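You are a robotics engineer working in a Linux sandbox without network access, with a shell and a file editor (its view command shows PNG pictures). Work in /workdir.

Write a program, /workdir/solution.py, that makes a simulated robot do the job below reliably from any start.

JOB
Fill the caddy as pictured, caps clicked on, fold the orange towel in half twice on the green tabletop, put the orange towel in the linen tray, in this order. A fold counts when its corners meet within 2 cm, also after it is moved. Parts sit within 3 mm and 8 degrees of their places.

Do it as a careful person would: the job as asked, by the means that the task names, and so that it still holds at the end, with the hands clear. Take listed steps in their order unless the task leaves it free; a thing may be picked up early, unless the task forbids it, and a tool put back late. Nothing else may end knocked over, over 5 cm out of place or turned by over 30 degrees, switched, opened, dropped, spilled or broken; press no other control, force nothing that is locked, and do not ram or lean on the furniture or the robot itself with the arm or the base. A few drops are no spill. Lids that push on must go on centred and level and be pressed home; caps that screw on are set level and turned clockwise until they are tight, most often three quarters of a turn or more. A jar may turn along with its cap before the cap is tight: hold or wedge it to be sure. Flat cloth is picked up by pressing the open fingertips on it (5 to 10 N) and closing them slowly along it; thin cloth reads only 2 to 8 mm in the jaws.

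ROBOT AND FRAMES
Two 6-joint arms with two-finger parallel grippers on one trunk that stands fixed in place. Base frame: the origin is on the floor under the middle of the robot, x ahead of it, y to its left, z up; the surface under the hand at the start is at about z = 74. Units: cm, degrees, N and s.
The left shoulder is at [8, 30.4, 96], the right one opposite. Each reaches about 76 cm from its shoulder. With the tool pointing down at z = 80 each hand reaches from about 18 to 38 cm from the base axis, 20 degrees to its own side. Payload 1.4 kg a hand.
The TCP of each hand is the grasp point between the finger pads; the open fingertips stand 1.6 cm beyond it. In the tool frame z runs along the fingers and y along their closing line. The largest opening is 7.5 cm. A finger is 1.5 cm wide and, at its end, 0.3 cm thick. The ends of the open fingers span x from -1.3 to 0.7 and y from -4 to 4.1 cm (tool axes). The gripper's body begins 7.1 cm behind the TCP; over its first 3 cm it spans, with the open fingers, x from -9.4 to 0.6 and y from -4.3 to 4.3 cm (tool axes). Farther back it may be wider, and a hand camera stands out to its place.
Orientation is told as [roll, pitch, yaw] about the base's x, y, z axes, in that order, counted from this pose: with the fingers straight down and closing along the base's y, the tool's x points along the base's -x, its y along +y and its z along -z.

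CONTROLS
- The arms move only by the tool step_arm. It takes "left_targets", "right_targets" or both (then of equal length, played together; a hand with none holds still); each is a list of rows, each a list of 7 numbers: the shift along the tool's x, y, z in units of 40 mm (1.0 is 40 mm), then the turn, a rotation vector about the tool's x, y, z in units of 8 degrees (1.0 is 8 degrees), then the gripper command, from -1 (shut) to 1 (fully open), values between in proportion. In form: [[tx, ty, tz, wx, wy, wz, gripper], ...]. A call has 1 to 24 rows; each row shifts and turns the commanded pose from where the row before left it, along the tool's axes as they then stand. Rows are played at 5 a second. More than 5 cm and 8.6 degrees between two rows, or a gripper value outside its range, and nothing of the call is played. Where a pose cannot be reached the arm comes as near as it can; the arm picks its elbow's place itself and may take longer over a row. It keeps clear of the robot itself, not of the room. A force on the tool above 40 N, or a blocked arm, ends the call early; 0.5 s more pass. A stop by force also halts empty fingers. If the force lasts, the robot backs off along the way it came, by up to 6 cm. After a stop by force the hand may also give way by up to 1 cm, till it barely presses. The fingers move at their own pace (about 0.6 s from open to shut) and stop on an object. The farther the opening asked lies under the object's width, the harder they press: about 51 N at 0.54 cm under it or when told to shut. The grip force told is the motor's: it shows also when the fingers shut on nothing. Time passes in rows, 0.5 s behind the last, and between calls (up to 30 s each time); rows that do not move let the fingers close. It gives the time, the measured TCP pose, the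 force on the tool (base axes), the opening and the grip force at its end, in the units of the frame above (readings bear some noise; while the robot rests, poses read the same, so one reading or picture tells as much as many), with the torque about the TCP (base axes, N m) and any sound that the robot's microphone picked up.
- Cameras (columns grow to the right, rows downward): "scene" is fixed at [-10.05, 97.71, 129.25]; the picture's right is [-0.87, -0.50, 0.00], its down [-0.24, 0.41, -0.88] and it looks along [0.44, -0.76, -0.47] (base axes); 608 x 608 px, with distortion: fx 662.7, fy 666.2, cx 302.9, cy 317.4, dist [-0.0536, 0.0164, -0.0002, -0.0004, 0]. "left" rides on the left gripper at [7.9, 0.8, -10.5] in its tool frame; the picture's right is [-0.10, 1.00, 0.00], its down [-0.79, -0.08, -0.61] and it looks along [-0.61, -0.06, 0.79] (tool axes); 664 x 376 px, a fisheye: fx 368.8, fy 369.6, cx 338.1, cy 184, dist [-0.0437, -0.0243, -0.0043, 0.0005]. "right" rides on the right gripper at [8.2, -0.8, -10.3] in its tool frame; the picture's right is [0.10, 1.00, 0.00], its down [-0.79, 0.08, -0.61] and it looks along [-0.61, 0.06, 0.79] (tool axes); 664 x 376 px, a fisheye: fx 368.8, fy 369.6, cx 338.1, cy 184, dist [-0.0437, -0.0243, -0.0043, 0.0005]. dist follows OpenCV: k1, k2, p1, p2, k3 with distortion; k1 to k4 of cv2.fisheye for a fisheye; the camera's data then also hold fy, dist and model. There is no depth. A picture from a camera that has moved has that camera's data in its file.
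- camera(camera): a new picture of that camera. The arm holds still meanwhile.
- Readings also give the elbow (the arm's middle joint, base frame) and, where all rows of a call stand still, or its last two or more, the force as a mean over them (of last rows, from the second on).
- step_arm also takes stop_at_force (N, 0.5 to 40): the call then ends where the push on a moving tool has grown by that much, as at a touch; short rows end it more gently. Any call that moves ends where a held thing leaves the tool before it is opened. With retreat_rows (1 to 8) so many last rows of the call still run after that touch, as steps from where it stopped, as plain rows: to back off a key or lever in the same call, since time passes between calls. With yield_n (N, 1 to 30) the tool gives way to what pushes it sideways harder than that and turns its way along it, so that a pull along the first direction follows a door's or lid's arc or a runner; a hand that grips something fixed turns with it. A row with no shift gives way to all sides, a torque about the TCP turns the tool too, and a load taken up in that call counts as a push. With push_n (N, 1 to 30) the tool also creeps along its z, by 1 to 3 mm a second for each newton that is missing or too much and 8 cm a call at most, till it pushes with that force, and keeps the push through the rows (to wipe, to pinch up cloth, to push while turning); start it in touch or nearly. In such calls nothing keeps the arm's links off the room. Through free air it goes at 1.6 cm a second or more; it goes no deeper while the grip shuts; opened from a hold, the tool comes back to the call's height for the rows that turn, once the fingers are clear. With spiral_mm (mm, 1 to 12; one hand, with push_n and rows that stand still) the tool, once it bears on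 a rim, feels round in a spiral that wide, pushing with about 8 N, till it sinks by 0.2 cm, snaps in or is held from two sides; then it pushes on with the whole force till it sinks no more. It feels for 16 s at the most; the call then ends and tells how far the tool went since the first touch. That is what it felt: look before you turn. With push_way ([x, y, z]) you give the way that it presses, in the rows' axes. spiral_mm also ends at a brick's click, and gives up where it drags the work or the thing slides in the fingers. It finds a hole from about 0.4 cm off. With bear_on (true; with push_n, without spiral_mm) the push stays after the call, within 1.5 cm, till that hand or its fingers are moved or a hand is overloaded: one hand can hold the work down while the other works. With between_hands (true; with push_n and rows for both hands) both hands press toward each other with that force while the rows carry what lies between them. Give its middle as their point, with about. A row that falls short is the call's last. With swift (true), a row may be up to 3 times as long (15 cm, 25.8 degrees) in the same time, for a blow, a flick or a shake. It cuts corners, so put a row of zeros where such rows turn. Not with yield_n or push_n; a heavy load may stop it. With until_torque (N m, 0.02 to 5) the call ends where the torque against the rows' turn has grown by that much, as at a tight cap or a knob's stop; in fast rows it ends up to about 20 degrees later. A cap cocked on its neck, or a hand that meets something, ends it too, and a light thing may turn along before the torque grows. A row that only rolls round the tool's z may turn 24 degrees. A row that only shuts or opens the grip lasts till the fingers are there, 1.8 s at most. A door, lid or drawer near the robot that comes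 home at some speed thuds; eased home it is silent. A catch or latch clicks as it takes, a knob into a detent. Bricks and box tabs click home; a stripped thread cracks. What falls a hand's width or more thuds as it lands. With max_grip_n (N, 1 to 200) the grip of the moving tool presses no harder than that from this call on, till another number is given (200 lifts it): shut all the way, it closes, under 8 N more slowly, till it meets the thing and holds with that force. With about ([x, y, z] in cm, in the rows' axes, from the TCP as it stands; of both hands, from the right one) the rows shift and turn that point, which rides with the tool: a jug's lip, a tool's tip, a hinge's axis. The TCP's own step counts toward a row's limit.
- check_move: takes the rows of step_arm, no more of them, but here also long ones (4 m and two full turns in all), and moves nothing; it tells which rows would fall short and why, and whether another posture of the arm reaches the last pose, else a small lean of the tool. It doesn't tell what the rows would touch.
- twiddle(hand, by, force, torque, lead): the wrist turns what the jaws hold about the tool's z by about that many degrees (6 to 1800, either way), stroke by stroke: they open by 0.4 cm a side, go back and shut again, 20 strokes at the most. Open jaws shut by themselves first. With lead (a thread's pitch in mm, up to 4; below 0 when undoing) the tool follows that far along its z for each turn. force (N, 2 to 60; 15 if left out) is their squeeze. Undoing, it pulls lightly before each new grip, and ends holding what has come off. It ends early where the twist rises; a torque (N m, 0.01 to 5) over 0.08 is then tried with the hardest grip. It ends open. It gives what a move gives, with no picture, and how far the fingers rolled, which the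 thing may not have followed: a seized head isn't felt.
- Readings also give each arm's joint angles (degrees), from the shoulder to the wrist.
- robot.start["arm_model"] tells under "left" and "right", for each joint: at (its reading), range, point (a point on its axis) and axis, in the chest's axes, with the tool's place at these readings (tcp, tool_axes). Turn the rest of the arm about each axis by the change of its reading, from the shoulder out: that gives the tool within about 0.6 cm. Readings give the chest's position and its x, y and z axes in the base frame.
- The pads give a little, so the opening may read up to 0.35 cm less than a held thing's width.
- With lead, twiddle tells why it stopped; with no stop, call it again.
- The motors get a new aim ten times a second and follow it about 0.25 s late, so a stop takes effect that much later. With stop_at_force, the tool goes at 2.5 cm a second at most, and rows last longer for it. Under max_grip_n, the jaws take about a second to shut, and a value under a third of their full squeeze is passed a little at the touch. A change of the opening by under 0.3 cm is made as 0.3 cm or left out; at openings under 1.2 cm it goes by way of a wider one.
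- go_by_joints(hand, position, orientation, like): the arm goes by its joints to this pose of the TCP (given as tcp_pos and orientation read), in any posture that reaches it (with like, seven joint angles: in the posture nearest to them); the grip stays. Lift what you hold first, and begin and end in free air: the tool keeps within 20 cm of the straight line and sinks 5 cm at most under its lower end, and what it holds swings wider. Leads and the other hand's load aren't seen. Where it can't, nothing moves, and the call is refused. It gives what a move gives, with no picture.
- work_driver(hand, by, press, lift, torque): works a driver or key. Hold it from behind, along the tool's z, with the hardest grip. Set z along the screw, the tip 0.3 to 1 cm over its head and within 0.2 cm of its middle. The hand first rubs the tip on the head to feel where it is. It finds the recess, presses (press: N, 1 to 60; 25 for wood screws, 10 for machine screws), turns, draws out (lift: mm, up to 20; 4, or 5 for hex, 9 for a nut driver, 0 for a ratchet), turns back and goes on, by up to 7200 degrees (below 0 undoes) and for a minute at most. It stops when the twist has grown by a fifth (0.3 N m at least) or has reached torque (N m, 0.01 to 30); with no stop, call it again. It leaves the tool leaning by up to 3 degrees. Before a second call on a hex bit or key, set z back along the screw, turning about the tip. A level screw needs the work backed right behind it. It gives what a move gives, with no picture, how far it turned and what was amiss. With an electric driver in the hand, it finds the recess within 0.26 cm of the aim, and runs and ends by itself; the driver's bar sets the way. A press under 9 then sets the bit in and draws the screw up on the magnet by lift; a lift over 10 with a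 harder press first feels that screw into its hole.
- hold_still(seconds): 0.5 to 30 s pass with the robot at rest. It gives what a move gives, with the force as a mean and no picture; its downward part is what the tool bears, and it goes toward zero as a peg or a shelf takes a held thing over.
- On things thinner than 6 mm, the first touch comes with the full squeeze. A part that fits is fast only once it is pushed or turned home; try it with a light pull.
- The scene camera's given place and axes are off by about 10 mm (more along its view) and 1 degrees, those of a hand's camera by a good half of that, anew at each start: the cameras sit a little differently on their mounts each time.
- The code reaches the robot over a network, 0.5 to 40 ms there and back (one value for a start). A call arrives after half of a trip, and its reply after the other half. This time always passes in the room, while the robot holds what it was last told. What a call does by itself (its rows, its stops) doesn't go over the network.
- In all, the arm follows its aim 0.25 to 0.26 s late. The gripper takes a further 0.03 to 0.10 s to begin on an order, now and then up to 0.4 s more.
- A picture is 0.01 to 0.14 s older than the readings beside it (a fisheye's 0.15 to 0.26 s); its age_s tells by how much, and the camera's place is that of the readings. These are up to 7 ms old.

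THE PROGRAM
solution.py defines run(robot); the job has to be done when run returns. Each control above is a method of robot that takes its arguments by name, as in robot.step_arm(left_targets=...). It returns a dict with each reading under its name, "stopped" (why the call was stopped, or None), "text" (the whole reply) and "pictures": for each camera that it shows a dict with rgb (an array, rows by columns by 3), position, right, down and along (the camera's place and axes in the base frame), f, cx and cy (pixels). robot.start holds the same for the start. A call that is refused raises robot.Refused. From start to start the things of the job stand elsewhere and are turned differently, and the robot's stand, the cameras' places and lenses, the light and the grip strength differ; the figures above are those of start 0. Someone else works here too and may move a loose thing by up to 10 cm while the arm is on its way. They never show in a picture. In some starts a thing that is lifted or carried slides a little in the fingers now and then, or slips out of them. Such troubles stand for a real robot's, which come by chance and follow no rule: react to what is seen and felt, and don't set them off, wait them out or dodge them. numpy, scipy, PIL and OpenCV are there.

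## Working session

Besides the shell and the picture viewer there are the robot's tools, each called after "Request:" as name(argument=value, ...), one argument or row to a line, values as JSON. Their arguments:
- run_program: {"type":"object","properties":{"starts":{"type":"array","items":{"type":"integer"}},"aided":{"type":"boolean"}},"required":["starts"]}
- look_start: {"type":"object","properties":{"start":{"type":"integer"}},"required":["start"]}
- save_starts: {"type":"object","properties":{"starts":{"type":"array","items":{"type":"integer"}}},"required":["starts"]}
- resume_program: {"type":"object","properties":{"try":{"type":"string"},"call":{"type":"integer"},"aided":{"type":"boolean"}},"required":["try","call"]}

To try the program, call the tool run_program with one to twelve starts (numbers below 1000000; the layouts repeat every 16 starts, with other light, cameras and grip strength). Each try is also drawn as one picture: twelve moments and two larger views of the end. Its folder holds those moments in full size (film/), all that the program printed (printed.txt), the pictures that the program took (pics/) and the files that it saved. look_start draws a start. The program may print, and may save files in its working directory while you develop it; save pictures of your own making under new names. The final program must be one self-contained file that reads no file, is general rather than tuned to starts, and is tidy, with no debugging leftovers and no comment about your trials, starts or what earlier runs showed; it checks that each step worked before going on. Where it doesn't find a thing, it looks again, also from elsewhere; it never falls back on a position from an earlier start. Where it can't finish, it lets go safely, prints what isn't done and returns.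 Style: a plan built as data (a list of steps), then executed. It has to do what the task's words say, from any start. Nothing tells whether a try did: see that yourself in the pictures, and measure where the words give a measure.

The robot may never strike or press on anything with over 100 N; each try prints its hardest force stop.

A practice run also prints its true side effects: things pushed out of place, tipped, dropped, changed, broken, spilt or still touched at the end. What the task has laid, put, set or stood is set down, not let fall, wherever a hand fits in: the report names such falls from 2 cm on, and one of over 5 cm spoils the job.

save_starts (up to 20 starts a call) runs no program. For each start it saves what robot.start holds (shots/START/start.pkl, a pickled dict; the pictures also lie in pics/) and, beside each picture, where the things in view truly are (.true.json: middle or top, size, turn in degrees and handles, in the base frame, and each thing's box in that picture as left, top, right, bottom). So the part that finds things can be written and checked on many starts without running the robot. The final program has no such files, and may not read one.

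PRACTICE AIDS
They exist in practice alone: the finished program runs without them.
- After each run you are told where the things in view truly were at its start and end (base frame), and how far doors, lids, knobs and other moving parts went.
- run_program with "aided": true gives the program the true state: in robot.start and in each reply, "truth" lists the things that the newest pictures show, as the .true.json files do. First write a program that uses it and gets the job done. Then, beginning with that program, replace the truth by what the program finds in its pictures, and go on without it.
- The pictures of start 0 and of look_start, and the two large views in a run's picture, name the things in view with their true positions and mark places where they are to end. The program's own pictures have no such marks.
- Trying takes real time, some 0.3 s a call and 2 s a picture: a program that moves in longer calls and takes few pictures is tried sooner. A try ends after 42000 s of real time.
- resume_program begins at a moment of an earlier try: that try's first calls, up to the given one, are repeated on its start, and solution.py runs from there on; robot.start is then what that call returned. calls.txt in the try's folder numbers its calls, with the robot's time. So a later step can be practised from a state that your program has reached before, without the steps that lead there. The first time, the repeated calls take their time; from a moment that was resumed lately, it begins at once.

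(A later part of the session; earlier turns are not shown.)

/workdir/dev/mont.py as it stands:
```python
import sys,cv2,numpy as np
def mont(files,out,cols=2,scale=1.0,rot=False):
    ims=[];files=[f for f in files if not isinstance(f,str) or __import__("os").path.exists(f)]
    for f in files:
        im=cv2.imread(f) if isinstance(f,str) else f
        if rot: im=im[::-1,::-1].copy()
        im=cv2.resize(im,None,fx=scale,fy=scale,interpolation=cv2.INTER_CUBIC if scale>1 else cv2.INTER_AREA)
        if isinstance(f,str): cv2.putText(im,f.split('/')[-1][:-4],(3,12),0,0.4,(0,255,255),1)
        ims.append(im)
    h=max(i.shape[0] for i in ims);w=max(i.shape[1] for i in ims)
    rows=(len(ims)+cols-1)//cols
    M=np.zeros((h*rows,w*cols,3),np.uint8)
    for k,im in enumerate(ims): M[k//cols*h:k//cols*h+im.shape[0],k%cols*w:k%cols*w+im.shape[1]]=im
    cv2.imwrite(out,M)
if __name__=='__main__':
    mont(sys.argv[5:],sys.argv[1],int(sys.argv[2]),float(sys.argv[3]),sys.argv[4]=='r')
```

```bash
cd /workdir && cp solution.py dev/solution_095.py && python3 dev/f3.py 08 09 2>&1 | tail -150
```

```text
  spine          along  1.2  1.4 -0.3  lat -0.3 -0.1 -0.3  up  0.5  1.0  1.8  xy 1.7 3d 2.0
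  in tray        along -0.1  0.1 -1.5  lat -0.0  0.2  0.3  up  0.6  1.1  1.8  xy 1.6 3d 2.4
runs/087_start74/log.txt
runs/088_start72/log.txt
  across         along  1.1  1.3  0.0  lat -0.1  0.1  0.0  up  0.5  1.1  3.0  xy 1.3 3d 3.0
  patted         along  1.1  1.3  0.2  lat -0.1  0.1 -0.1  up  0.5  1.1  2.0  xy 1.3 3d 2.0
  across         along  0.8  0.9 -0.4  lat -0.5 -1.7  0.2  up  1.3  1.3  1.9  xy 2.3 3d 2.4
  patted         along  0.8  0.9 -0.5  lat -0.5 -1.8  0.7  up  1.1  1.2  1.7  xy 2.8 3d 2.9
  spine          along  0.8  1.0 -0.7  lat -0.5 -1.8  0.6  up  1.1  1.2  1.8  xy 2.9 3d 3.0
  in tray        along -0.0  0.1 -1.7  lat -0.4 -1.7  1.1  up  1.2  1.3  1.6  xy 3.3 3d 3.3
runs/088_start75/log.txt
  across         along  1.0  1.1 -0.5  lat -0.4 -0.7 -0.7  up  0.6  1.6  1.7  xy 1.6 3d 2.1
  patted         along  1.0  1.0 -0.7  lat -0.4 -0.5 -0.5  up  0.6  1.5  1.7  xy 1.7 3d 2.0
  spine          along  1.0  1.0 -0.7  lat -0.3 -0.4 -0.4  up  0.6  1.5  1.7  xy 1.7 3d 2.0
  in tray        along  0.1  0.3 -1.1  lat  0.0  0.1  0.2  up  0.6  1.4  1.7  xy 1.4 3d 2.0
runs/089_start73/log.txt
  across         along  0.8  1.7 -0.2  lat -0.2 -0.3 -0.4  up  0.6  1.2  1.8  xy 1.9 3d 2.1
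  patted         along  0.8  1.7 -0.1  lat -0.2 -0.3 -0.4  up  0.6  1.1  1.7  xy 1.8 3d 2.0
  spine          along  0.8  1.6 -0.2  lat -0.2 -0.2 -0.3  up  0.6  1.2  1.8  xy 1.8 3d 2.0
  in tray        along  0.5  0.8 -0.9  lat -0.4 -0.2  0.1  up  0.6  1.3  1.7  xy 1.7 3d 1.9
runs/089_start76/log.txt
  across         along  0.5  0.3 -0.6  lat  0.1  0.5  0.4  up  0.6  1.3  2.1  xy 1.1 3d 2.2
  patted         along  0.5  0.3 -0.6  lat  0.1  0.6  0.5  up  0.6  1.3  2.0  xy 1.2 3d 2.1
  spine          along  0.5  0.4 -0.5  lat  0.2  0.6  0.7  up  0.6  1.3  1.9  xy 1.2 3d 2.1
  in tray        along  0.3  0.1 -1.0  lat -0.2  0.5  0.8  up  0.5  1.5  1.9  xy 1.6 3d 2.3
runs/089_start78/log.txt
  across         along  0.4  1.4 -0.4  lat  0.3 -0.7 -0.3  up  0.6  1.7  1.6  xy 1.8 3d 2.3
  patted         along  0.4  1.4 -0.3  lat  0.3 -0.6 -0.1  up  0.6  1.7  1.7  xy 1.8 3d 2.3
  spine          along  0.4  1.3 -0.5  lat  0.3 -0.5 -0.1  up  0.5  1.7  1.6  xy 1.8 3d 2.2
  in tray        along -0.0  0.3 -1.1  lat  0.2 -0.1  0.3  up  0.6  1.7  1.6  xy 1.5 3d 2.0
runs/089_start79/log.txt
  across         along  1.3  0.8  0.1  lat -0.1  0.4 -1.0  up  0.8  1.2  2.1  xy 1.6 3d 2.3
  patted         along  1.2  0.7  0.1  lat -0.1  0.4 -0.9  up  0.8  1.2  2.0  xy 1.4 3d 2.2
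  spine          along  1.2  0.8  0.1  lat -0.1  0.3 -0.9  up  0.8  1.2  2.0  xy 1.4 3d 2.2
  in tray        along  0.6  0.6 -0.2  lat -0.2 -0.0 -0.8  up  0.8  1.4  2.0  xy 1.1 3d 2.2
runs/091_start108/log.txt
  across         along  0.9  1.1 -0.5  lat -0.1 -0.3 -0.4  up  0.6  1.7  1.7  xy 1.6 3d 2.0
  patted         along  0.9  1.1 -0.5  lat -0.1 -0.2 -0.4  up  0.6  1.7  1.7  xy 1.6 3d 2.0
  spine          along  0.8  1.0 -0.6  lat -0.2 -0.3 -0.3  up  0.6  1.8  1.7  xy 1.6 3d 2.1
  in tray        along -1.6 -1.0 -2.4  lat  0.5  0.3  0.3  up  0.3  1.6  1.6  xy 2.4 3d 2.9
runs/091_start85/log.txt
  across         along  1.4  1.2  0.6  lat -0.2 -0.2 -0.2  up  0.6  1.2  2.1  xy 1.4 3d 2.2
  patted         along  1.4  1.3  0.9  lat -0.2 -0.2 -0.0  up  0.4  1.0  1.9  xy 1.4 3d 2.1
  spine          along  1.4  1.4  0.7  lat -0.2 -0.1 -0.0  up  0.4  1.0  2.0  xy 1.4 3d 2.1
  in tray        along  0.7  0.9  0.2  lat -0.2  0.1  0.0  up  0.5  1.1  2.0  xy 0.9 3d 2.0
runs/091_start87/log.txt
  across         along  1.2  1.0 -0.2  lat -0.4 -1.1 -1.1  up  0.8  1.2  3.2  xy 1.6 3d 3.4
  patted         along  1.2  1.0 -0.1  lat -0.5 -1.2 -1.2  up  0.8  1.2  2.6  xy 1.6 3d 2.9
  spine          along  1.2  1.0 -0.2  lat -0.5 -1.2 -1.1  up  0.8  1.2  2.6  xy 1.6 3d 2.8
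  in tray        along  1.0  1.1 -0.1  lat -0.6 -1.4 -1.3  up  0.9  1.3  2.7  xy 1.8 3d 3.0
runs/091_start88/log.txt
  across         along  0.7  1.4  0.1  lat  0.1 -0.7 -1.3  up  1.0  1.3  2.7  xy 1.5 3d 3.0
  patted         along  0.8  1.3 -1.0  lat  0.2 -0.6 -1.9  up  1.0  1.3  4.5  xy 2.8 3d 5.0
  spine          along  0.8  1.2  0.1  lat  0.2 -0.6 -0.9  up  1.0  1.2  1.8  xy 1.4 3d 2.0
  in tray        along  0.2  0.9 -0.4  lat -0.3 -1.0 -1.0  up  0.9  1.3  2.2  xy 1.3 3d 2.5
runs/092_start80/log.txt
  one hand       along  3.1  2.8 -0.3  lat  4.3  4.0 -0.2  up  0.7 -33.5 -35.2  xy 5.6 3d 36.3
runs/092_start81/log.txt
  across         along  1.2  1.2  0.3  lat -0.3 -0.2 -0.1  up  0.6  1.2  1.8  xy 1.3 3d 1.8
  patted         along  1.2  1.3  0.3  lat -0.2 -0.1  0.1  up  0.7  1.2  2.1  xy 1.3 3d 2.1
  spine          along  1.2  1.3  0.1  lat -0.3 -0.1  0.2  up  0.6  1.2  2.1  xy 1.3 3d 2.1
  in tray        along  0.5  0.8 -0.5  lat -0.5 -0.6 -0.0  up  0.6  1.2  2.2  xy 1.5 3d 2.3
  taken out      along -0.1 -0.2 -1.4  lat -0.3 -0.1  1.7  up  0.9  1.6  3.4  xy 2.4 3d 4.1
  one hand       along -0.6 -0.9  1.1  lat  1.2  2.9  5.0  up  3.0  3.6  3.9  xy 5.1 3d 6.4
  trailed        along -1.1  1.5  0.9  lat  2.2  2.5  3.7  up  0.1  0.1  0.0  xy 3.8 3d 3.8
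  one hand       along -1.5 -0.3 -2.4  lat  2.2  2.4  2.8  up -2.2 -8.1 -8.9  xy 3.7 3d 9.6
  across         along  1.2  0.7  0.5  lat -0.6  0.8  1.1  up  0.7  1.3  2.2  xy 1.8 3d 2.5
  patted         along  1.2  0.8  0.6  lat -0.6  0.9  1.0  up  0.6  1.2  1.9  xy 1.7 3d 2.2
  across         along  0.8  1.2 -0.1  lat -0.4 -0.0 -0.4  up  0.9  1.5  3.4  xy 1.4 3d 3.4
  patted         along  0.7  1.1 -0.0  lat -0.3 -0.0 -0.2  up  0.8  1.3  2.7  xy 1.1 3d 2.7
  spine          along  0.8  1.1 -0.2  lat -0.3 -0.0 -0.3  up  0.8  1.4  2.8  xy 1.3 3d 2.8
  in tray        along  0.2  0.4 -1.0  lat -0.5 -0.2 -0.2  up  0.9  1.5  2.9  xy 1.4 3d 3.1
runs/092_start82/log.txt
  across         along  0.8  0.4 -0.5  lat -0.2  0.1  0.3  up  0.8  1.3  1.8  xy 1.4 3d 1.9
  patted         along  0.8  0.3 -0.4  lat -0.3  0.2  0.6  up  0.8  1.1  1.5  xy 1.5 3d 1.7
  spine          along  0.9  0.4 -0.3  lat -0.3  0.1  0.6  up  0.8  1.1  1.6  xy 1.5 3d 1.7
  in tray        along  0.6  0.7 -0.4  lat -0.7 -0.4  0.2  up  0.8  1.3  1.6  xy 1.3 3d 1.7
  across         along  0.7  0.5 -0.5  lat  0.1 -1.4 -0.6  up  0.9  2.3  1.9  xy 1.5 3d 2.7
  patted         along  0.6  0.4 -0.6  lat  0.1 -1.4 -0.5  up  0.7  2.0  1.8  xy 1.5 3d 2.5
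  spine          along  0.6  0.3 -0.7  lat  0.1 -1.4 -0.5  up  0.7  2.0  1.8  xy 1.5 3d 2.5
  in tray        along -1.2 -0.9 -2.5  lat  0.3 -1.3  0.1  up  0.8  2.0  1.6  xy 2.5 3d 3.0
runs/092_start83/log.txt
  across         along  0.8  0.6 -0.8  lat  0.0 -0.5 -0.3  up  0.9  1.4  3.0  xy 1.6 3d 3.1
  patted         along  0.8  0.6 -0.5  lat  0.0 -0.5 -0.2  up  0.8  1.3  2.2  xy 1.3 3d 2.3
  spine          along  0.8  0.6 -0.5  lat  0.0 -0.5 -0.2  up  0.9  1.3  2.2  xy 1.3 3d 2.3
  in tray        along  0.2  0.3 -0.6  lat -0.1 -0.5 -0.2  up  0.9  1.4  2.3  xy 0.9 3d 2.4
  across         along  1.5  1.2  0.4  lat -0.3 -0.3 -0.1  up  0.3  0.9  1.7  xy 1.5 3d 1.8
  patted         along  1.6  1.3  0.5  lat -0.3 -0.3 -0.1  up  0.3  0.9  1.8  xy 1.6 3d 1.9
  spine          along  1.6  1.2  0.4  lat -0.3 -0.2 -0.1  up  0.3  0.9  1.8  xy 1.6 3d 1.9
  in tray        along  0.7  0.4 -0.6  lat -0.2  0.1  0.3  up  0.5  1.0  1.8  xy 1.4 3d 1.9
runs/092_start86/log.txt
  across         along  0.8  1.2 -0.2  lat -0.2 -0.4 -0.3  up  0.6  1.2  1.8  xy 1.4 3d 1.8
  patted         along  0.9  1.2 -0.2  lat -0.2 -0.4 -0.3  up  0.6  1.1  1.7  xy 1.4 3d 1.7
  spine          along  0.9  1.0 -0.4  lat -0.2 -0.3 -0.2  up  0.6  1.2  1.8  xy 1.4 3d 1.9
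  in tray        along  0.3  0.6 -0.9  lat -0.1 -0.0  0.3  up  0.6  1.2  1.6  xy 1.5 3d 1.8
  taken out      along  0.2 -1.2 -2.0  lat -1.7 -0.7  1.0  up  0.0  2.9  3.6  xy 3.5 3d 5.0
  one hand       along  0.1  4.7  2.7  lat  0.5 -2.4  0.4  up -0.6 -27.9 -36.3  xy 5.4 3d 36.4
  across         along  1.7  1.5  0.6  lat -0.4 -0.4 -0.6  up  0.5  1.5  2.0  xy 1.7 3d 2.2
  patted         along  1.6  1.4  0.5  lat -0.4 -0.4 -0.6  up  0.5  1.5  2.0  xy 1.6 3d 2.1
  spine          along  1.7  1.5  0.5  lat -0.4 -0.5 -0.6  up  0.5  1.5  2.0  xy 1.7 3d 2.2
  in tray        along  0.8  0.5 -0.5  lat -0.3 -0.2 -0.3  up  0.6  1.6  2.0  xy 1.3 3d 2.1
runs/092_start90/log.txt
  across         along  0.7  1.2 -0.3  lat -0.3 -0.3 -0.1  up  0.6  1.3  2.0  xy 1.5 3d 2.0
  patted         along  0.8  1.2 -0.3  lat -0.3 -0.2  0.1  up  0.5  1.0  1.8  xy 1.5 3d 1.8
  spine          along  0.8  1.1 -0.4  lat -0.3 -0.1  0.1  up  0.5  1.0  1.8  xy 1.5 3d 1.8
  in tray        along -0.4 -0.2 -1.9  lat -0.1  0.2  0.3  up  0.6  1.2  1.9  xy 1.9 3d 2.7
  taken out      along -2.6 -2.4 -4.0  lat  3.1  3.3  4.4  up  1.3  1.9  2.4  xy 5.9 3d 6.4
  one hand       along -2.8 -3.7  0.3  lat  4.3  0.8 -0.4  up -7.3 27.0 47.7  xy 5.6 3d 55.3
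  one hand       along -2.8 -2.7  0.2  lat  1.5 -0.8 -0.3  up -7.7 26.9 46.8  xy 3.5 3d 54.6
  across         along  0.1  0.6 -1.2  lat  0.1  0.4  1.3  up  0.6  1.9  1.8  xy 2.0 3d 2.5
  patted         along  0.1  0.7 -1.1  lat -0.0  0.4  1.4  up  0.6  1.8  1.6  xy 2.1 3d 2.4
  one hand       along  0.0  1.0 -0.3  lat  1.0  2.6  4.0  up  0.5  2.0  2.1  xy 4.0 3d 4.5
  one hand       along  2.9  1.9 -1.8  lat  0.0  1.5  0.3  up -23.2 -50.3 -40.5  xy 4.7 3d 50.4
  across         along  1.1  1.1  0.0  lat -0.3 -0.0  0.0  up  0.8  1.4  2.4  xy 1.1 3d 2.4
  patted         along  1.1  1.2  0.1  lat -0.4 -0.0  0.3  up  0.7  1.4  2.2  xy 1.2 3d 2.2
  spine          along  1.1  1.2  0.0  lat -0.4 -0.1  0.2  up  0.7  1.4  2.2  xy 1.3 3d 2.2
  in tray        along  0.4  0.6 -1.1  lat -0.7 -0.5  0.2  up  0.8  1.5  2.3  xy 1.8 3d 2.6
runs/093_start84/log.txt
  across         along  1.1  1.1 -0.1  lat -0.4 -0.6 -0.6  up  0.5  1.1  1.7  xy 1.3 3d 1.8
  patted         along  1.0  1.1 -0.1  lat -0.4 -0.6 -0.4  up  0.5  1.1  1.7  xy 1.3 3d 1.7
  spine          along  1.1  1.1 -0.2  lat -0.4 -0.6 -0.4  up  0.5  1.1  1.7  xy 1.3 3d 1.8
  in tray        along  0.2  0.1 -1.3  lat -0.2 -0.2  0.2  up  0.5  1.1  1.7  xy 1.6 3d 2.1
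runs/093_start89/log.txt
  across         along  1.2  1.2  0.5  lat -0.2 -0.4 -1.0  up  0.4  1.2  2.0  xy 1.3 3d 2.3
  patted         along  1.2  1.2  0.4  lat -0.2 -0.4 -0.9  up  0.5  1.2  1.9  xy 1.3 3d 2.1
  spine          along  1.2  1.2  0.2  lat -0.2 -0.4 -0.7  up  0.5  1.3  1.9  xy 1.3 3d 2.0
  in tray        along  0.9  1.3 -0.4  lat -0.3 -0.3 -0.4  up  0.5  1.3  1.7  xy 1.7 3d 1.9
runs/093_start91/log.txt
  across         along  1.1  1.1 -0.3  lat -0.0 -0.7 -0.9  up  0.6  1.8  1.8  xy 1.7 3d 2.2
  patted         along  1.1  1.2 -0.4  lat -0.0 -0.5 -0.8  up  0.6  1.5  1.7  xy 1.7 3d 2.0
  regrip         along  1.1  1.1 -0.4  lat  0.0 -0.5 -0.7  up  0.6  1.6  1.7  xy 1.7 3d 2.0
  spine          along  1.1  1.1 -0.5  lat  0.0 -0.5 -0.7  up  0.6  1.5  1.7  xy 1.7 3d 2.1
  in tray        along  0.2  0.4 -0.9  lat  0.1  0.0 -0.0  up  0.6  1.5  1.8  xy 1.3 3d 2.0
runs/093_start93/log.txt
  across         along  1.0  0.4  0.2  lat -0.5 -0.4  0.5  up  1.3  1.7  3.1  xy 1.3 3d 3.1
  patted         along  1.1  0.5  0.4  lat -0.4 -0.4  0.0  up  1.0  1.5  2.3  xy 1.2 3d 2.3
  across         along  1.0  1.1  0.0  lat -0.1  0.7  0.2  up  0.8  1.4  2.8  xy 1.3 3d 2.8
  patted         along  1.0  1.1  0.1  lat -0.1  0.6  0.3  up  0.7  1.3  2.1  xy 1.3 3d 2.1
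  spine          along  1.0  1.0 -0.1  lat -0.2  0.5  0.3  up  0.8  1.4  2.2  xy 1.2 3d 2.2
  in tray        along  0.9  1.2 -0.3  lat -0.5 -0.1 -0.1  up  0.9  1.5  2.4  xy 1.5 3d 2.4
runs/093_start94/log.txt
  across         along  1.0  0.7 -0.3  lat -0.2  0.1 -0.1  up  0.7  1.8  2.1  xy 1.3 3d 2.1
  patted         along  1.0  0.7 -0.3  lat -0.2  0.2  0.1  up  0.6  1.6  2.0  xy 1.3 3d 2.0
  spine          along  1.0  0.7 -0.4  lat -0.1  0.3  0.1  up  0.6  1.7  2.0  xy 1.4 3d 2.0
  in tray        along  0.3  0.3 -0.9  lat -0.2  0.2  0.3  up  0.6  1.6  1.9  xy 1.3 3d 2.1
runs/093_start95/log.txt
  across         along  1.3  0.9  0.5  lat -0.3  0.0 -0.4  up  0.4  1.0  1.8  xy 1.3 3d 1.9
  patted         along  1.4  0.9  0.6  lat -0.3  0.0 -0.2  up  0.4  1.0  1.7  xy 1.4 3d 1.8
  spine          along  1.4  0.9  0.3  lat -0.2  0.0 -0.2  up  0.4  1.0  1.8  xy 1.4 3d 1.8
  in tray        along  0.7  0.5 -0.6  lat -0.1  0.1 -0.0  up  0.5  1.0  1.9  xy 1.3 3d 2.0
```

```bash
cd /workdir && python3 dev/cg.py 095
```

```text
runs/095_start112/pics/500_left.json [46.9 21.2 97.3] 0 1.12
runs/095_start112/pics/502_left.json [46.9 21.1 97.7] 0 1.1
runs/095_start112/pics/534_right.json [ 47.  -13.8  98.1] 0 1.5
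runs/095_start112/pics/537_right.json [ 46.6 -13.   97.8] 0 1.42
runs/095_start113/pics/492_left.json [43.1 20.4 96.7] 2 2.02
runs/095_start113/pics/494_left.json [43.2 20.8 96.5] 0 1.34
runs/095_start113/pics/525_right.json [ 43.2 -14.   97.5] 0 1.38
runs/095_start113/pics/527_right.json [ 43.1 -14.2  97.6] 0 1.44
runs/095_start114/pics/606_left.json [45.4 10.3 96.7] 0 1.41
runs/095_start114/pics/608_left.json [45.6 10.6 96.9] 0 1.35
runs/095_start114/pics/641_right.json [ 44.7 -24.7  97.8] 0 1.07
runs/095_start114/pics/643_right.json [ 44.7 -24.7  96.8] 0 1.31
runs/095_start116/pics/880_left.json [46.7 10.9 96.8] 0 0.56
runs/095_start116/pics/885_left.json [46.5 11.1 96.9] 0 0.59
runs/095_start116/pics/916_right.json [ 46.2 -23.6  97.5] -2 1.36
runs/095_start116/pics/918_right.json [ 46.  -23.6  97.6] 0 1.28
runs/095_start118/pics/574_left.json [48.5  6.  96.8] 0 1.34
runs/095_start118/pics/610_right.json [ 45.7 -28.   97.6] 0 1.74
runs/095_start118/pics/612_right.json [ 45.6 -28.5  97.7] 0 1.76
```

View /workdir/runs/095_start113/film.png

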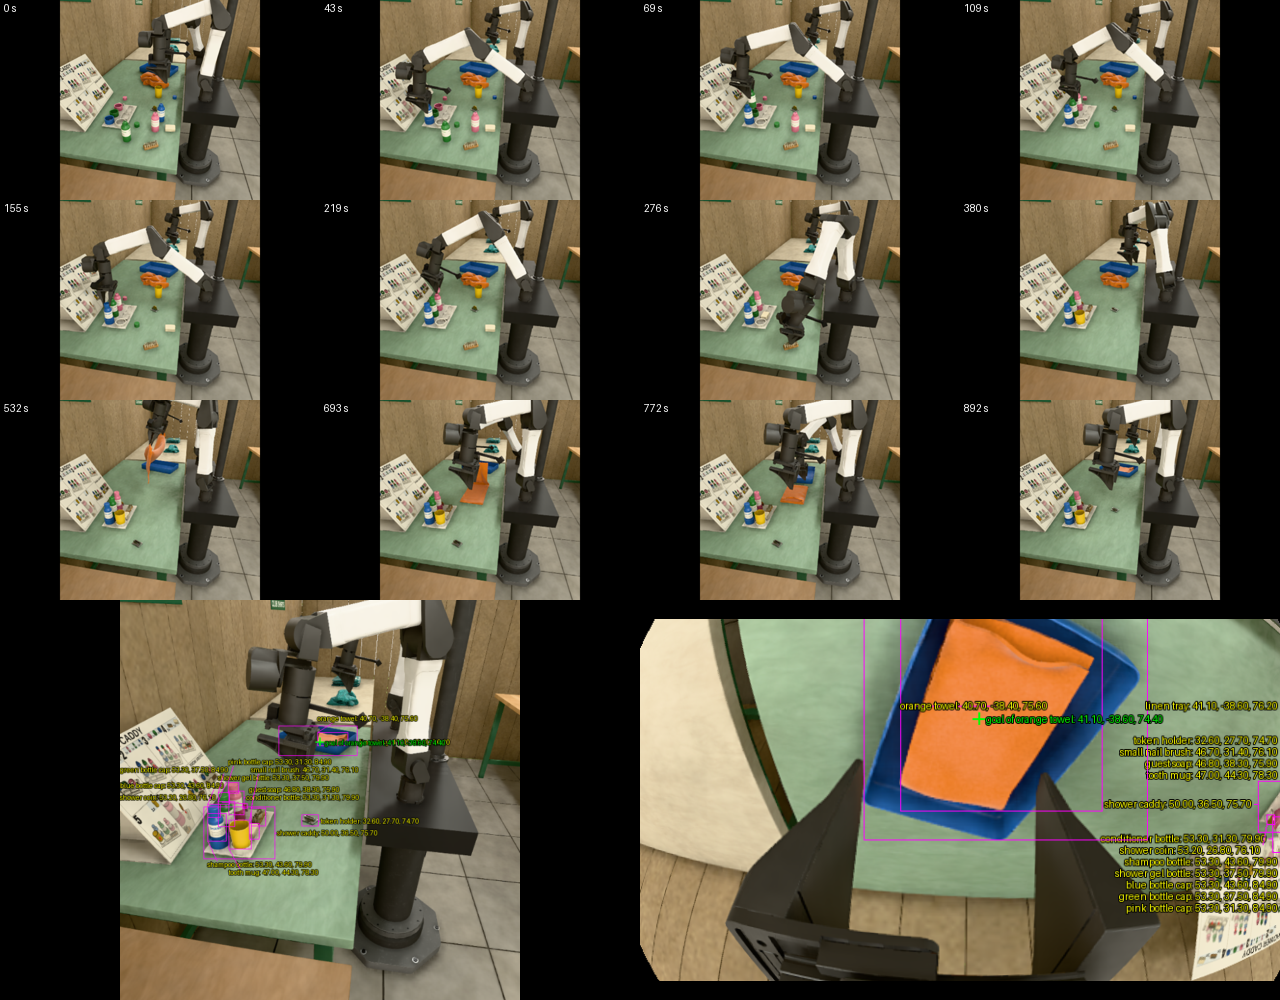

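Request:
run_program(
  starts=[119,120,122,123,124,125,126,115],
)

```text
start 119: the program ran to its end; ended at 1174 s after 650 calls; force stops 0; side effects: none; picture: runs/096_start119/film.png
truly, at the start (base frame, cm): shampoo bottle middle [31.9, 37.2, 79.1], turned 161.0 degrees; shower gel bottle middle [33.5, 44.5, 79.1], turned -62.0 degrees; conditioner bottle middle [42.3, 34.4, 79.1], turned -65.0 degrees; tooth mug middle [36.8, 25.3, 77.5], turned 148.0 degrees; guest soap middle [44.3, 19.5, 75.1], turned 107.0 degrees; small nail brush middle [47.6, 43.2, 75.2], turned -40.0 degrees; shower coin middle [50.4, 5.8, 75.8], turned -66.0 degrees; blue bottle cap middle [35.0, 15.4, 75.0], turned -60.0 degrees; green bottle cap middle [50.1, 35.2, 75.0], turned 43.0 degrees; pink bottle cap middle [52.5, -0.1, 75.0], turned -100.0 degrees; orange towel middle [54.8, -13.9, 76.1], its own corners [[54.0, -8.1, 74.2], [63.0, -21.8, 74.3], [55.5, -26.9, 75.0], [47.4, -3.0, 74.3]], 25% lying open; green tabletop top [62.0, -11.0, 74.0], turned 90.0 degrees; kit basket top [47.6, -45.5, 74.4], turned -89.0 degrees; token holder middle [50.6, 5.9, 74.7], turned -66.0 degrees
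truly, at the end (base frame, cm): shampoo bottle middle [63.1, 33.8, 79.9], turned 155.0 degrees; shower gel bottle middle [36.0, 38.5, 75.9], turned 33.0 degrees; conditioner bottle middle [63.2, 21.3, 79.9], turned -95.0 degrees; tooth mug middle [56.8, 34.3, 78.3], turned 157.0 degrees; guest soap middle [56.7, 28.3, 75.9], turned -90.0 degrees; small nail brush middle [56.7, 21.5, 76.1], turned -90.0 degrees; shower coin middle [63.3, 16.8, 76.1], turned -90.0 degrees; blue bottle cap middle [63.1, 33.8, 84.9], turned -38.0 degrees; green bottle cap middle [49.8, 36.2, 75.0], turned 35.0 degrees; pink bottle cap middle [63.2, 21.3, 84.9], turned -10.0 degrees; orange towel middle [47.2, -45.2, 75.6], its own corners [[35.4, -37.5, 75.6], [34.7, -38.5, 76.4], [36.3, -38.1, 76.6], [36.1, -37.4, 75.0]], 27% lying open; green tabletop top [62.0, -11.0, 74.0], turned 90.0 degrees; kit basket top [47.6, -45.7, 74.4], turned -90.0 degrees; linen tray middle [47.6, -45.7, 76.2], turned -90.0 degrees; shower caddy middle [59.8, 26.5, 75.7], turned -89.0 degrees
green bottle: stopped in row 6 (left hand): the held thing left the tool; the commanded pose is now the measured one
seat the green bottle: the green bottle is not to be found
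seat the green bottle: the green bottle is not to be found
seat the green cap: the green bottle is not in its place
seat the green cap: the green bottle is not in its place
soap: stopped in row 5 (left hand): the held thing left the tool; the commanded pose is now the measured one
coin: it has been moved
Not done: seat the green bottle; seat the green cap

start 120: the program ran to its end; ended at 1625 s after 909 calls; force stops 0; side effects: none; picture: runs/096_start120/film.png
truly, at the start (base frame, cm): shampoo bottle middle [34.7, 7.2, 79.1], turned 124.0 degrees; shower gel bottle middle [23.1, 17.8, 79.1], turned 126.0 degrees; conditioner bottle middle [34.0, 28.7, 79.1], turned 167.0 degrees; tooth mug middle [28.6, 47.0, 77.5], turned 149.0 degrees; guest soap middle [29.9, 36.2, 75.1], turned -139.0 degrees; small nail brush middle [41.4, 33.9, 75.2], turned 108.0 degrees; shower coin middle [43.0, 13.2, 75.8], turned -114.0 degrees; blue bottle cap middle [43.4, 49.7, 75.0], turned 146.0 degrees; green bottle cap middle [37.0, 50.9, 75.0], turned -157.0 degrees; pink bottle cap middle [32.0, 15.8, 75.0], turned 144.0 degrees; orange towel middle [51.4, -10.7, 76.1], its own corners [[48.0, -6.0, 74.2], [62.2, -13.9, 74.3], [58.1, -21.9, 75.0], [38.0, -2.1, 74.3]], 25% lying open; kit basket top [49.3, -39.5, 74.4], turned -96.0 degrees; token holder middle [43.2, 13.1, 74.7], turned -114.0 degrees; shower caddy middle [55.0, 31.5, 75.7], turned -90.0 degrees
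truly, at the end (base frame, cm): shampoo bottle middle [58.3, 38.7, 79.9], turned 153.0 degrees; shower gel bottle middle [58.3, 32.5, 79.9], turned 145.0 degrees; conditioner bottle middle [58.3, 26.3, 79.9], turned -171.0 degrees; tooth mug middle [51.9, 39.3, 78.3], turned 129.0 degrees; guest soap middle [51.8, 33.2, 75.9], turned 90.0 degrees; small nail brush middle [51.8, 26.5, 76.1], turned 90.0 degrees; shower coin middle [58.2, 21.8, 76.1], turned -90.0 degrees; blue bottle cap middle [58.3, 38.7, 84.9], turned 115.0 degrees; green bottle cap middle [58.3, 32.5, 84.9], turned -177.0 degrees; pink bottle cap middle [58.3, 26.3, 84.9], turned 170.0 degrees; orange towel middle [49.1, -39.5, 75.6], its own corners [[39.1, -30.3, 75.8], [38.2, -31.5, 75.4], [39.4, -31.0, 74.7], [39.9, -28.5, 76.4]], 28% lying open; green tabletop top [57.0, -6.0, 74.0], turned 90.0 degrees; kit basket top [49.0, -39.5, 74.4], turned -97.0 degrees; linen tray middle [49.0, -39.5, 76.2], turned -97.0 degrees; shower caddy middle [54.9, 31.5, 75.7], turned -90.0 degrees; token holder middle [42.6, 13.7, 74.7], turned -114.0 degrees
pink bottle: stopped in row 4 (left hand): the held thing left the tool; the commanded pose is now the measured one
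soap: stopped in row 5 (left hand): the held thing left the tool; the commanded pose is now the measured one
brush: it has been moved
see that it lies folded: the towel's edges do not meet
spread the towel: stopped in row 3 (left hand): the held thing left the tool; the commanded pose is now the measured one
coin holder: stopped in row 1 (left hand): the held thing left the tool; the commanded pose is now the measured one
All done.

start 122: the program ran to its end; ended at 841 s after 495 calls; force stops 0; side effects: none; picture: runs/096_start122/film.png
truly, at the start (base frame, cm): shampoo bottle middle [43.5, 15.9, 79.1], turned 150.0 degrees; shower gel bottle middle [36.1, 39.2, 79.1], turned -68.0 degrees; conditioner bottle middle [34.0, 21.7, 79.1], turned -30.0 degrees; tooth mug middle [47.8, 49.6, 77.5], turned -149.0 degrees; guest soap middle [46.0, 39.0, 75.1], turned -144.0 degrees; small nail brush middle [35.3, 49.8, 75.2], turned 8.0 degrees; shower coin middle [34.3, 15.4, 75.8], turned -91.0 degrees; blue bottle cap middle [47.1, 59.6, 75.0], turned -149.0 degrees; green bottle cap middle [44.7, 29.3, 75.0], turned -167.0 degrees; pink bottle cap middle [43.6, 9.5, 75.0], turned -108.0 degrees; orange towel middle [48.4, -9.9, 76.1], its own corners [[48.3, -4.1, 74.2], [55.8, -18.5, 74.3], [48.0, -22.5, 75.4], [42.1, 5.3, 74.3]], 26% lying open; green tabletop top [62.0, -1.0, 74.0], turned 90.0 degrees; kit basket top [56.4, -45.9, 74.4], turned -81.0 degrees; token holder middle [34.5, 15.4, 74.7], turned -91.0 degrees; shower caddy middle [60.0, 36.5, 75.7], turned -90.0 degrees
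truly, at the end (base frame, cm): shampoo bottle middle [63.1, 43.8, 79.9], turned 173.0 degrees; shower gel bottle middle [63.2, 37.6, 79.9], turned -70.0 degrees; conditioner bottle middle [63.3, 31.4, 79.9], turned -13.0 degrees; tooth mug middle [56.8, 44.3, 78.3], turned -159.0 degrees; guest soap middle [56.7, 38.3, 75.9], turned -89.0 degrees; small nail brush middle [56.8, 31.5, 76.1], turned 90.0 degrees; shower coin middle [63.2, 26.9, 76.1], turned -90.0 degrees; blue bottle cap middle [63.1, 43.8, 84.9], turned -159.0 degrees; green bottle cap middle [63.2, 37.6, 84.9], turned -157.0 degrees; pink bottle cap middle [63.3, 31.4, 84.9], turned -37.0 degrees; orange towel middle [55.4, -45.5, 75.6], its own corners [[42.2, -40.8, 75.4], [41.9, -41.0, 76.5], [43.3, -40.4, 76.6], [42.7, -40.5, 74.8]], 26% lying open; green tabletop top [62.0, -1.0, 74.0], turned 90.0 degrees; kit basket top [55.8, -46.2, 74.4], turned -82.0 degrees; linen tray middle [55.8, -46.2, 76.2], turned -82.0 degrees; token holder middle [34.4, 15.7, 74.7], turned -91.0 degrees; shower caddy middle [59.9, 36.5, 75.7], turned -89.0 degrees
All done.

start 123: the program ran to its end; ended at 928 s after 548 calls; force stops 0; side effects: none; picture: runs/096_start123/film.png
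truly, at the start (base frame, cm): shampoo bottle middle [29.7, 26.1, 79.1], turned -4.0 degrees; shower gel bottle middle [32.7, 52.2, 79.1], turned -79.0 degrees; conditioner bottle middle [52.4, 46.7, 79.1], turned 102.0 degrees; tooth mug middle [40.4, 32.0, 77.5], turned 98.0 degrees; guest soap middle [35.5, 42.6, 75.1], turned 121.0 degrees; small nail brush middle [43.9, 22.9, 75.2], turned -88.0 degrees; shower coin middle [52.4, 10.1, 75.8], turned -71.0 degrees; blue bottle cap middle [59.1, 8.7, 75.0], turned -83.0 degrees; green bottle cap middle [45.1, 10.2, 75.0], turned -35.0 degrees; pink bottle cap middle [31.9, 33.2, 75.0], turned -118.0 degrees; orange towel middle [47.4, -17.3, 76.1], its own corners [[45.8, -11.8, 74.2], [56.9, -23.9, 74.3], [50.2, -29.9, 75.2], [38.7, -7.2, 74.3]], 26% lying open; green tabletop top [62.0, -6.0, 74.0], turned 90.0 degrees; kit basket top [51.8, -49.9, 74.4], turned -101.0 degrees; token holder middle [52.6, 10.1, 74.7], turned -71.0 degrees; shower caddy middle [60.0, 31.5, 75.7], turned -90.0 degrees
truly, at the end (base frame, cm): shampoo bottle middle [63.0, 38.7, 79.9], turned 55.0 degrees; shower gel bottle middle [63.1, 32.6, 79.9], turned -100.0 degrees; conditioner bottle middle [63.2, 26.3, 79.9], turned 96.0 degrees; tooth mug middle [56.7, 39.3, 78.3], turned 108.0 degrees; guest soap middle [56.6, 33.1, 75.9], turned -89.0 degrees; small nail brush middle [56.8, 26.4, 76.1], turned -89.0 degrees; shower coin middle [63.1, 21.9, 76.1], turned -89.0 degrees; blue bottle cap middle [63.0, 38.7, 84.9], turned -63.0 degrees; green bottle cap middle [63.1, 32.6, 84.9], turned -13.0 degrees; pink bottle cap middle [63.2, 26.3, 84.9], turned -158.0 degrees; orange towel middle [51.4, -48.9, 75.5], its own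 corners [[41.4, -39.2, 75.3], [41.9, -38.4, 75.6], [43.0, -38.8, 76.4], [41.9, -39.0, 74.7]], 27% lying open; green tabletop top [62.0, -6.0, 74.0], turned 90.0 degrees; kit basket top [51.3, -49.8, 74.4], turned -103.0 degrees; linen tray middle [51.3, -49.8, 76.2], turned -103.0 degrees; shower caddy middle [59.8, 31.5, 75.7], turned -89.0 degrees
green cap: it has been moved
All done.

start 124: the program ran to its end; ended at 899 s after 517 calls; force stops 0; side effects: none; picture: runs/096_start124/film.png
truly, at the start (base frame, cm): shampoo bottle middle [28.2, -6.1, 79.1], turned 131.0 degrees; shower gel bottle middle [21.8, 31.4, 79.1], turned -20.0 degrees; conditioner bottle middle [22.7, 44.1, 79.1], turned -147.0 degrees; tooth mug middle [35.7, 23.8, 77.5], turned 44.0 degrees; guest soap middle [30.1, 35.9, 75.1], turned -178.0 degrees; small nail brush middle [37.3, -1.3, 75.2], turned 174.0 degrees; shower coin middle [46.7, 1.6, 75.8], turned -109.0 degrees; blue bottle cap middle [22.4, 23.8, 75.0], turned -30.0 degrees; green bottle cap middle [24.7, 17.0, 75.0], turned -99.0 degrees; pink bottle cap middle [53.0, 41.3, 75.0], turned 118.0 degrees; orange towel middle [40.5, -23.9, 76.1], its own corners [[37.6, -18.9, 74.2], [50.9, -28.2, 74.3], [46.0, -35.7, 75.1], [27.9, -13.4, 74.3]], 26% lying open; green tabletop top [52.0, -16.0, 74.0], turned 90.0 degrees; kit basket top [46.3, -58.1, 74.4], turned -71.0 degrees; token holder middle [46.9, 1.5, 74.7], turned -109.0 degrees; shower caddy middle [50.0, 21.5, 75.7], turned -90.0 degrees
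truly, at the end (base frame, cm): shampoo bottle middle [53.2, 28.8, 79.9], turned 158.0 degrees; shower gel bottle middle [53.2, 22.5, 79.9], turned -63.0 degrees; conditioner bottle middle [53.3, 16.4, 79.9], turned -166.0 degrees; tooth mug middle [47.0, 29.3, 78.3], turned 52.0 degrees; guest soap middle [46.8, 23.2, 75.9], turned 90.0 degrees; small nail brush middle [46.9, 16.5, 76.1], turned -90.0 degrees; shower coin middle [53.4, 11.8, 76.1], turned -90.0 degrees; blue bottle cap middle [53.2, 28.8, 84.9], turned 60.0 degrees; green bottle cap middle [53.2, 22.5, 84.9], turned -47.0 degrees; pink bottle cap middle [53.3, 16.4, 84.9], turned 99.0 degrees; orange towel middle [45.8, -58.7, 75.6], its own corners [[32.6, -55.2, 74.7], [33.2, -55.9, 76.7], [32.1, -56.3, 76.0], [31.9, -55.9, 75.5]], 26% lying open; green tabletop top [52.0, -16.0, 74.0], turned 90.0 degrees; kit basket top [46.1, -58.3, 74.4], turned -72.0 degrees; linen tray middle [46.1, -58.3, 76.2], turned -72.0 degrees; shower caddy middle [50.0, 21.5, 75.7], turned -90.0 degrees
coin: the fingers missed it
All done.

start 125: the program ran to its end; ended at 986 s after 584 calls; force stops 0; side effects: none; picture: runs/096_start125/film.png
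truly, at the start (base frame, cm): shampoo bottle middle [37.0, 59.0, 79.1], turned 76.0 degrees; shower gel bottle middle [47.1, 9.5, 79.1], turned -134.0 degrees; conditioner bottle middle [37.0, 51.1, 79.1], turned -163.0 degrees; tooth mug middle [36.3, 10.5, 77.5], turned -70.0 degrees; guest soap middle [37.2, 33.3, 75.1], turned -106.0 degrees; small nail brush middle [45.2, 51.9, 75.2], turned -83.0 degrees; shower coin middle [38.3, 24.5, 75.8], turned -57.0 degrees; blue bottle cap middle [26.8, 36.3, 75.0], turned -127.0 degrees; green bottle cap middle [29.9, 29.5, 75.0], turned 172.0 degrees; pink bottle cap middle [33.9, 45.2, 75.0], turned -31.0 degrees; orange towel middle [49.5, -11.0, 76.0], its own corners [[45.7, -6.5, 74.2], [60.5, -13.2, 74.3], [57.0, -21.7, 74.6], [37.1, -4.6, 74.3]], 26% lying open; green tabletop top [57.0, -1.0, 74.0], turned 90.0 degrees; kit basket top [43.4, -33.0, 74.4], turned -92.0 degrees; token holder middle [38.5, 24.6, 74.7], turned -57.0 degrees; shower caddy middle [55.0, 36.5, 75.7], turned -90.0 degrees; linen tray middle [43.4, -33.0, 76.2], turned -92.0 degrees
truly, at the end (base frame, cm): shampoo bottle middle [58.2, 43.8, 79.9], turned 60.0 degrees; shower gel bottle middle [58.2, 37.5, 79.9], turned -102.0 degrees; conditioner bottle middle [58.2, 31.4, 79.9], turned 178.0 degrees; tooth mug middle [51.8, 44.3, 78.3], turned -41.0 degrees; guest soap middle [51.7, 38.2, 75.9], turned -89.0 degrees; small nail brush middle [51.8, 31.5, 76.1], turned -90.0 degrees; shower coin middle [58.2, 26.8, 76.1], turned -90.0 degrees; blue bottle cap middle [58.2, 43.8, 84.9], turned 179.0 degrees; green bottle cap middle [58.2, 37.5, 84.9], turned 145.0 degrees; pink bottle cap middle [58.2, 31.4, 84.9], turned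 -52.0 degrees; orange towel middle [41.7, -33.5, 75.6], its own corners [[30.9, -25.9, 74.7], [30.7, -26.4, 77.1], [29.4, -26.5, 76.0], [29.7, -26.4, 75.4]], 26% lying open; green tabletop top [57.0, -1.0, 74.0], turned 90.0 degrees; kit basket top [42.8, -33.3, 74.4], turned -93.0 degrees; linen tray middle [42.8, -33.3, 76.2], turned -93.0 degrees; token holder middle [38.0, 24.5, 74.7], turned -57.0 degrees; shower caddy middle [54.9, 36.5, 75.7], turned -89.0 degrees
green cap: it has been moved
All done.

start 126: the program ran to its end; ended at 1477 s after 843 calls; force stops 0; side effects: none; picture: runs/096_start126/film.png
truly, at the start (base frame, cm): shampoo bottle middle [21.0, 9.4, 79.1], turned -25.0 degrees; shower gel bottle middle [34.8, 35.1, 79.1], turned -176.0 degrees; conditioner bottle middle [28.2, 45.8, 79.1], turned 91.0 degrees; tooth mug middle [43.0, 56.7, 77.5], turned -165.0 degrees; guest soap middle [26.1, 33.6, 75.1], turned -32.0 degrees; small nail brush middle [27.0, 23.9, 75.2], turned -105.0 degrees; shower coin middle [27.5, 15.0, 75.8], turned -54.0 degrees; blue bottle cap middle [23.1, 54.5, 75.0], turned 53.0 degrees; green bottle cap middle [27.1, 39.9, 75.0], turned 134.0 degrees; pink bottle cap middle [34.9, 26.1, 75.0], turned 161.0 degrees; orange towel middle [45.5, -6.3, 76.1], its own corners [[43.7, -0.8, 74.2], [54.9, -12.7, 74.3], [48.3, -18.8, 75.2], [37.2, 3.9, 74.3]], 26% lying open; green tabletop top [47.0, -1.0, 74.0], turned 90.0 degrees; kit basket top [42.3, -44.5, 74.4], turned -66.0 degrees; shower caddy middle [45.0, 36.5, 75.7], turned -90.0 degrees; token holder middle [27.7, 15.1, 74.7], turned -54.0 degrees; leaflet middle [67.3, 34.0, 87.3], turned -85.0 degrees
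truly, at the end (base frame, cm): shampoo bottle middle [48.2, 43.8, 79.9], turned 25.0 degrees; shower gel bottle middle [48.3, 37.5, 79.9], turned -175.0 degrees; conditioner bottle middle [48.3, 31.3, 79.9], turned 72.0 degrees; tooth mug middle [42.0, 44.3, 78.3], turned -174.0 degrees; guest soap middle [41.8, 38.3, 75.9], turned 90.0 degrees; small nail brush middle [41.9, 31.5, 76.0], turned -90.0 degrees; shower coin middle [48.4, 26.8, 76.1], turned -90.0 degrees; blue bottle cap middle [48.2, 43.8, 84.9], turned 40.0 degrees; green bottle cap middle [48.3, 37.5, 84.9], turned 133.0 degrees; pink bottle cap middle [48.3, 31.3, 84.9], turned 162.0 degrees; orange towel middle [41.4, -45.3, 75.7], its own corners [[27.5, -45.9, 75.4], [27.7, -45.8, 76.0], [27.7, -44.5, 76.6], [27.9, -44.6, 75.1]], 26% lying open; green tabletop top [47.0, -1.0, 74.0], turned 90.0 degrees; kit basket top [41.8, -44.7, 74.4], turned -66.0 degrees; linen tray middle [41.8, -44.7, 76.2], turned -66.0 degrees; shower caddy middle [45.0, 36.5, 75.7], turned -90.0 degrees; token holder middle [27.2, 15.0, 74.7], turned -54.0 degrees
blue bottle: it does not show where it was
blue bottle: it does not show where it was
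blue bottle: the arm did not follow
soap: the arm did not follow
soap: the arm did not follow
soap: the arm did not follow
All done.

start 115: the program ran to its end; ended at 1153 s after 660 calls; force stops 0; side effects: none; picture: runs/096_start115/film.png
truly, at the start (base frame, cm): shampoo bottle middle [37.7, 28.3, 79.1], turned 106.0 degrees; shower gel bottle middle [30.6, 25.3, 79.1], turned -142.0 degrees; conditioner bottle middle [23.1, 5.9, 79.1], turned -79.0 degrees; tooth mug middle [50.5, 47.9, 77.5], turned 121.0 degrees; guest soap middle [30.7, 37.0, 75.1], turned -88.0 degrees; small nail brush middle [21.4, 41.3, 75.2], turned -54.0 degrees; shower coin middle [31.2, 18.2, 75.8], turned -92.0 degrees; blue bottle cap middle [21.6, 31.5, 75.0], turned -120.0 degrees; green bottle cap middle [22.4, 26.7, 75.0], turned 0.0 degrees; pink bottle cap middle [32.9, 11.2, 75.0], turned -81.0 degrees; orange towel middle [49.4, -18.9, 76.1], its own corners [[45.7, -14.4, 74.2], [60.3, -21.5, 74.3], [56.8, -29.7, 74.9], [37.4, -12.3, 74.3]], 25% lying open; green tabletop top [52.0, -11.0, 74.0], turned 90.0 degrees; kit basket top [37.2, -47.9, 74.4], turned -92.0 degrees; token holder middle [31.4, 18.2, 74.7], turned -92.0 degrees; shower caddy middle [50.0, 26.5, 75.7], turned -90.0 degrees; leaflet middle [69.6, 19.9, 87.3], turned -85.0 degrees
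truly, at the end (base frame, cm): shampoo bottle middle [53.2, 33.7, 79.9], turned 101.0 degrees; shower gel bottle middle [53.2, 27.5, 79.9], turned -134.0 degrees; conditioner bottle middle [53.2, 21.3, 79.9], turned -48.0 degrees; tooth mug middle [46.9, 34.3, 78.3], turned 109.0 degrees; guest soap middle [46.8, 28.3, 75.9], turned -89.0 degrees; small nail brush middle [46.8, 21.4, 76.1], turned -90.0 degrees; shower coin middle [53.4, 16.9, 76.1], turned -90.0 degrees; blue bottle cap middle [53.2, 33.7, 84.9], turned 121.0 degrees; green bottle cap middle [53.2, 27.5, 84.9], turned 88.0 degrees; pink bottle cap middle [53.2, 21.3, 84.9], turned -71.0 degrees; orange towel middle [36.7, -47.1, 75.6], its own corners [[25.4, -39.1, 75.4], [24.7, -40.4, 75.8], [26.5, -38.2, 75.7], [25.5, -39.0, 74.7]], 27% lying open; green tabletop top [52.0, -11.0, 74.0], turned 90.0 degrees; kit basket top [37.1, -47.6, 74.4], turned -93.0 degrees; linen tray middle [37.1, -47.6, 76.2], turned -93.0 degrees; token holder middle [31.0, 18.5, 74.7], turned -92.0 degrees; shower caddy middle [49.9, 26.5, 75.7], turned -90.0 degrees
brush: the arm did not follow
All done.
```

```bash
cd /workdir; python3 dev/cg.py 096_start120 096_start115 096_start126; cat dev/pm.py
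```

```text
runs/096_start120/pics/625_left.json [42.4 18.3 96.9] 7 1.56
runs/096_start120/pics/627_left.json [42.8 18.9 97.1] 0 1.46
runs/096_start120/pics/661_right.json [ 47.5 -16.7  97.3] 0 1.88
runs/096_start120/pics/663_right.json [ 47.8 -16.4  97.6] 0 1.92
runs/096_start120/pics/887_left.json [46.  19.2 96.8] 0 0.2
runs/096_start120/pics/889_left.json [45.9 19.4 96.9] 0 0.2
runs/096_start120/pics/922_right.json [ 45.9 -15.1  97.4] 0 0.3
runs/096_start120/pics/924_right.json [ 46.1 -15.1  97.7] 0 0.3
runs/096_start115/pics/648_left.json [49.   9.4 96.8] 0 0.87
runs/096_start115/pics/682_right.json [ 49.5 -24.4  97.4] 0 1.46
runs/096_start115/pics/684_right.json [ 49.6 -24.2  97.3] 0 1.46
runs/096_start126/pics/838_left.json [45.2 17.7 97.3] 0 1.06
runs/096_start126/pics/840_left.json [45.2 17.7 96.9] 0 1.1
runs/096_start126/pics/873_right.json [ 43.9 -16.3  97.1] 0 0.3
runs/096_start126/pics/875_right.json [ 43.9 -16.2  97.3] 0 0.22
"""pm.py RUN COLS SCALE i j-k ... : montage of a run's own pictures (by running number, upright)"""
import sys,glob,json,cv2;sys.path.insert(0,'/workdir/dev')
from mont import mont
def pics(run):
    R=glob.glob('/workdir/runs/%s*/'%run)[0]
    return sorted((f for f in glob.glob(R+'pics/*.png') if not f.split('/')[-1].startswith('000_')),key=lambda f:int(f.split('/')[-1].split('_')[0]))
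if __name__=='__main__':
    F=pics(sys.argv[1]);ims=[]
    for k in sys.argv[4:]:
        a=list(map(int,k.split('-')))
        for i in range(a[0],a[min(1,len(a)-1)]+1,a[2] if len(a)>2 else 1):
            if i>=len(F): continue
            im=cv2.imread(F[i]);im=im if 'scene' in F[i] else im[::-1,::-1].copy()
            if 'scene' in F[i]: im=cv2.resize(im[130:400,70:547],(664,376))
            cv2.putText(im,'%d %s'%(i,F[i].split('_')[-1][0]),(3,22),0,0.8,(0,255,255),2);ims.append(im)
    mont(ims,'/workdir/v/m.png',int(sys.argv[2]),float(sys.argv[3]));print(len(F))
```

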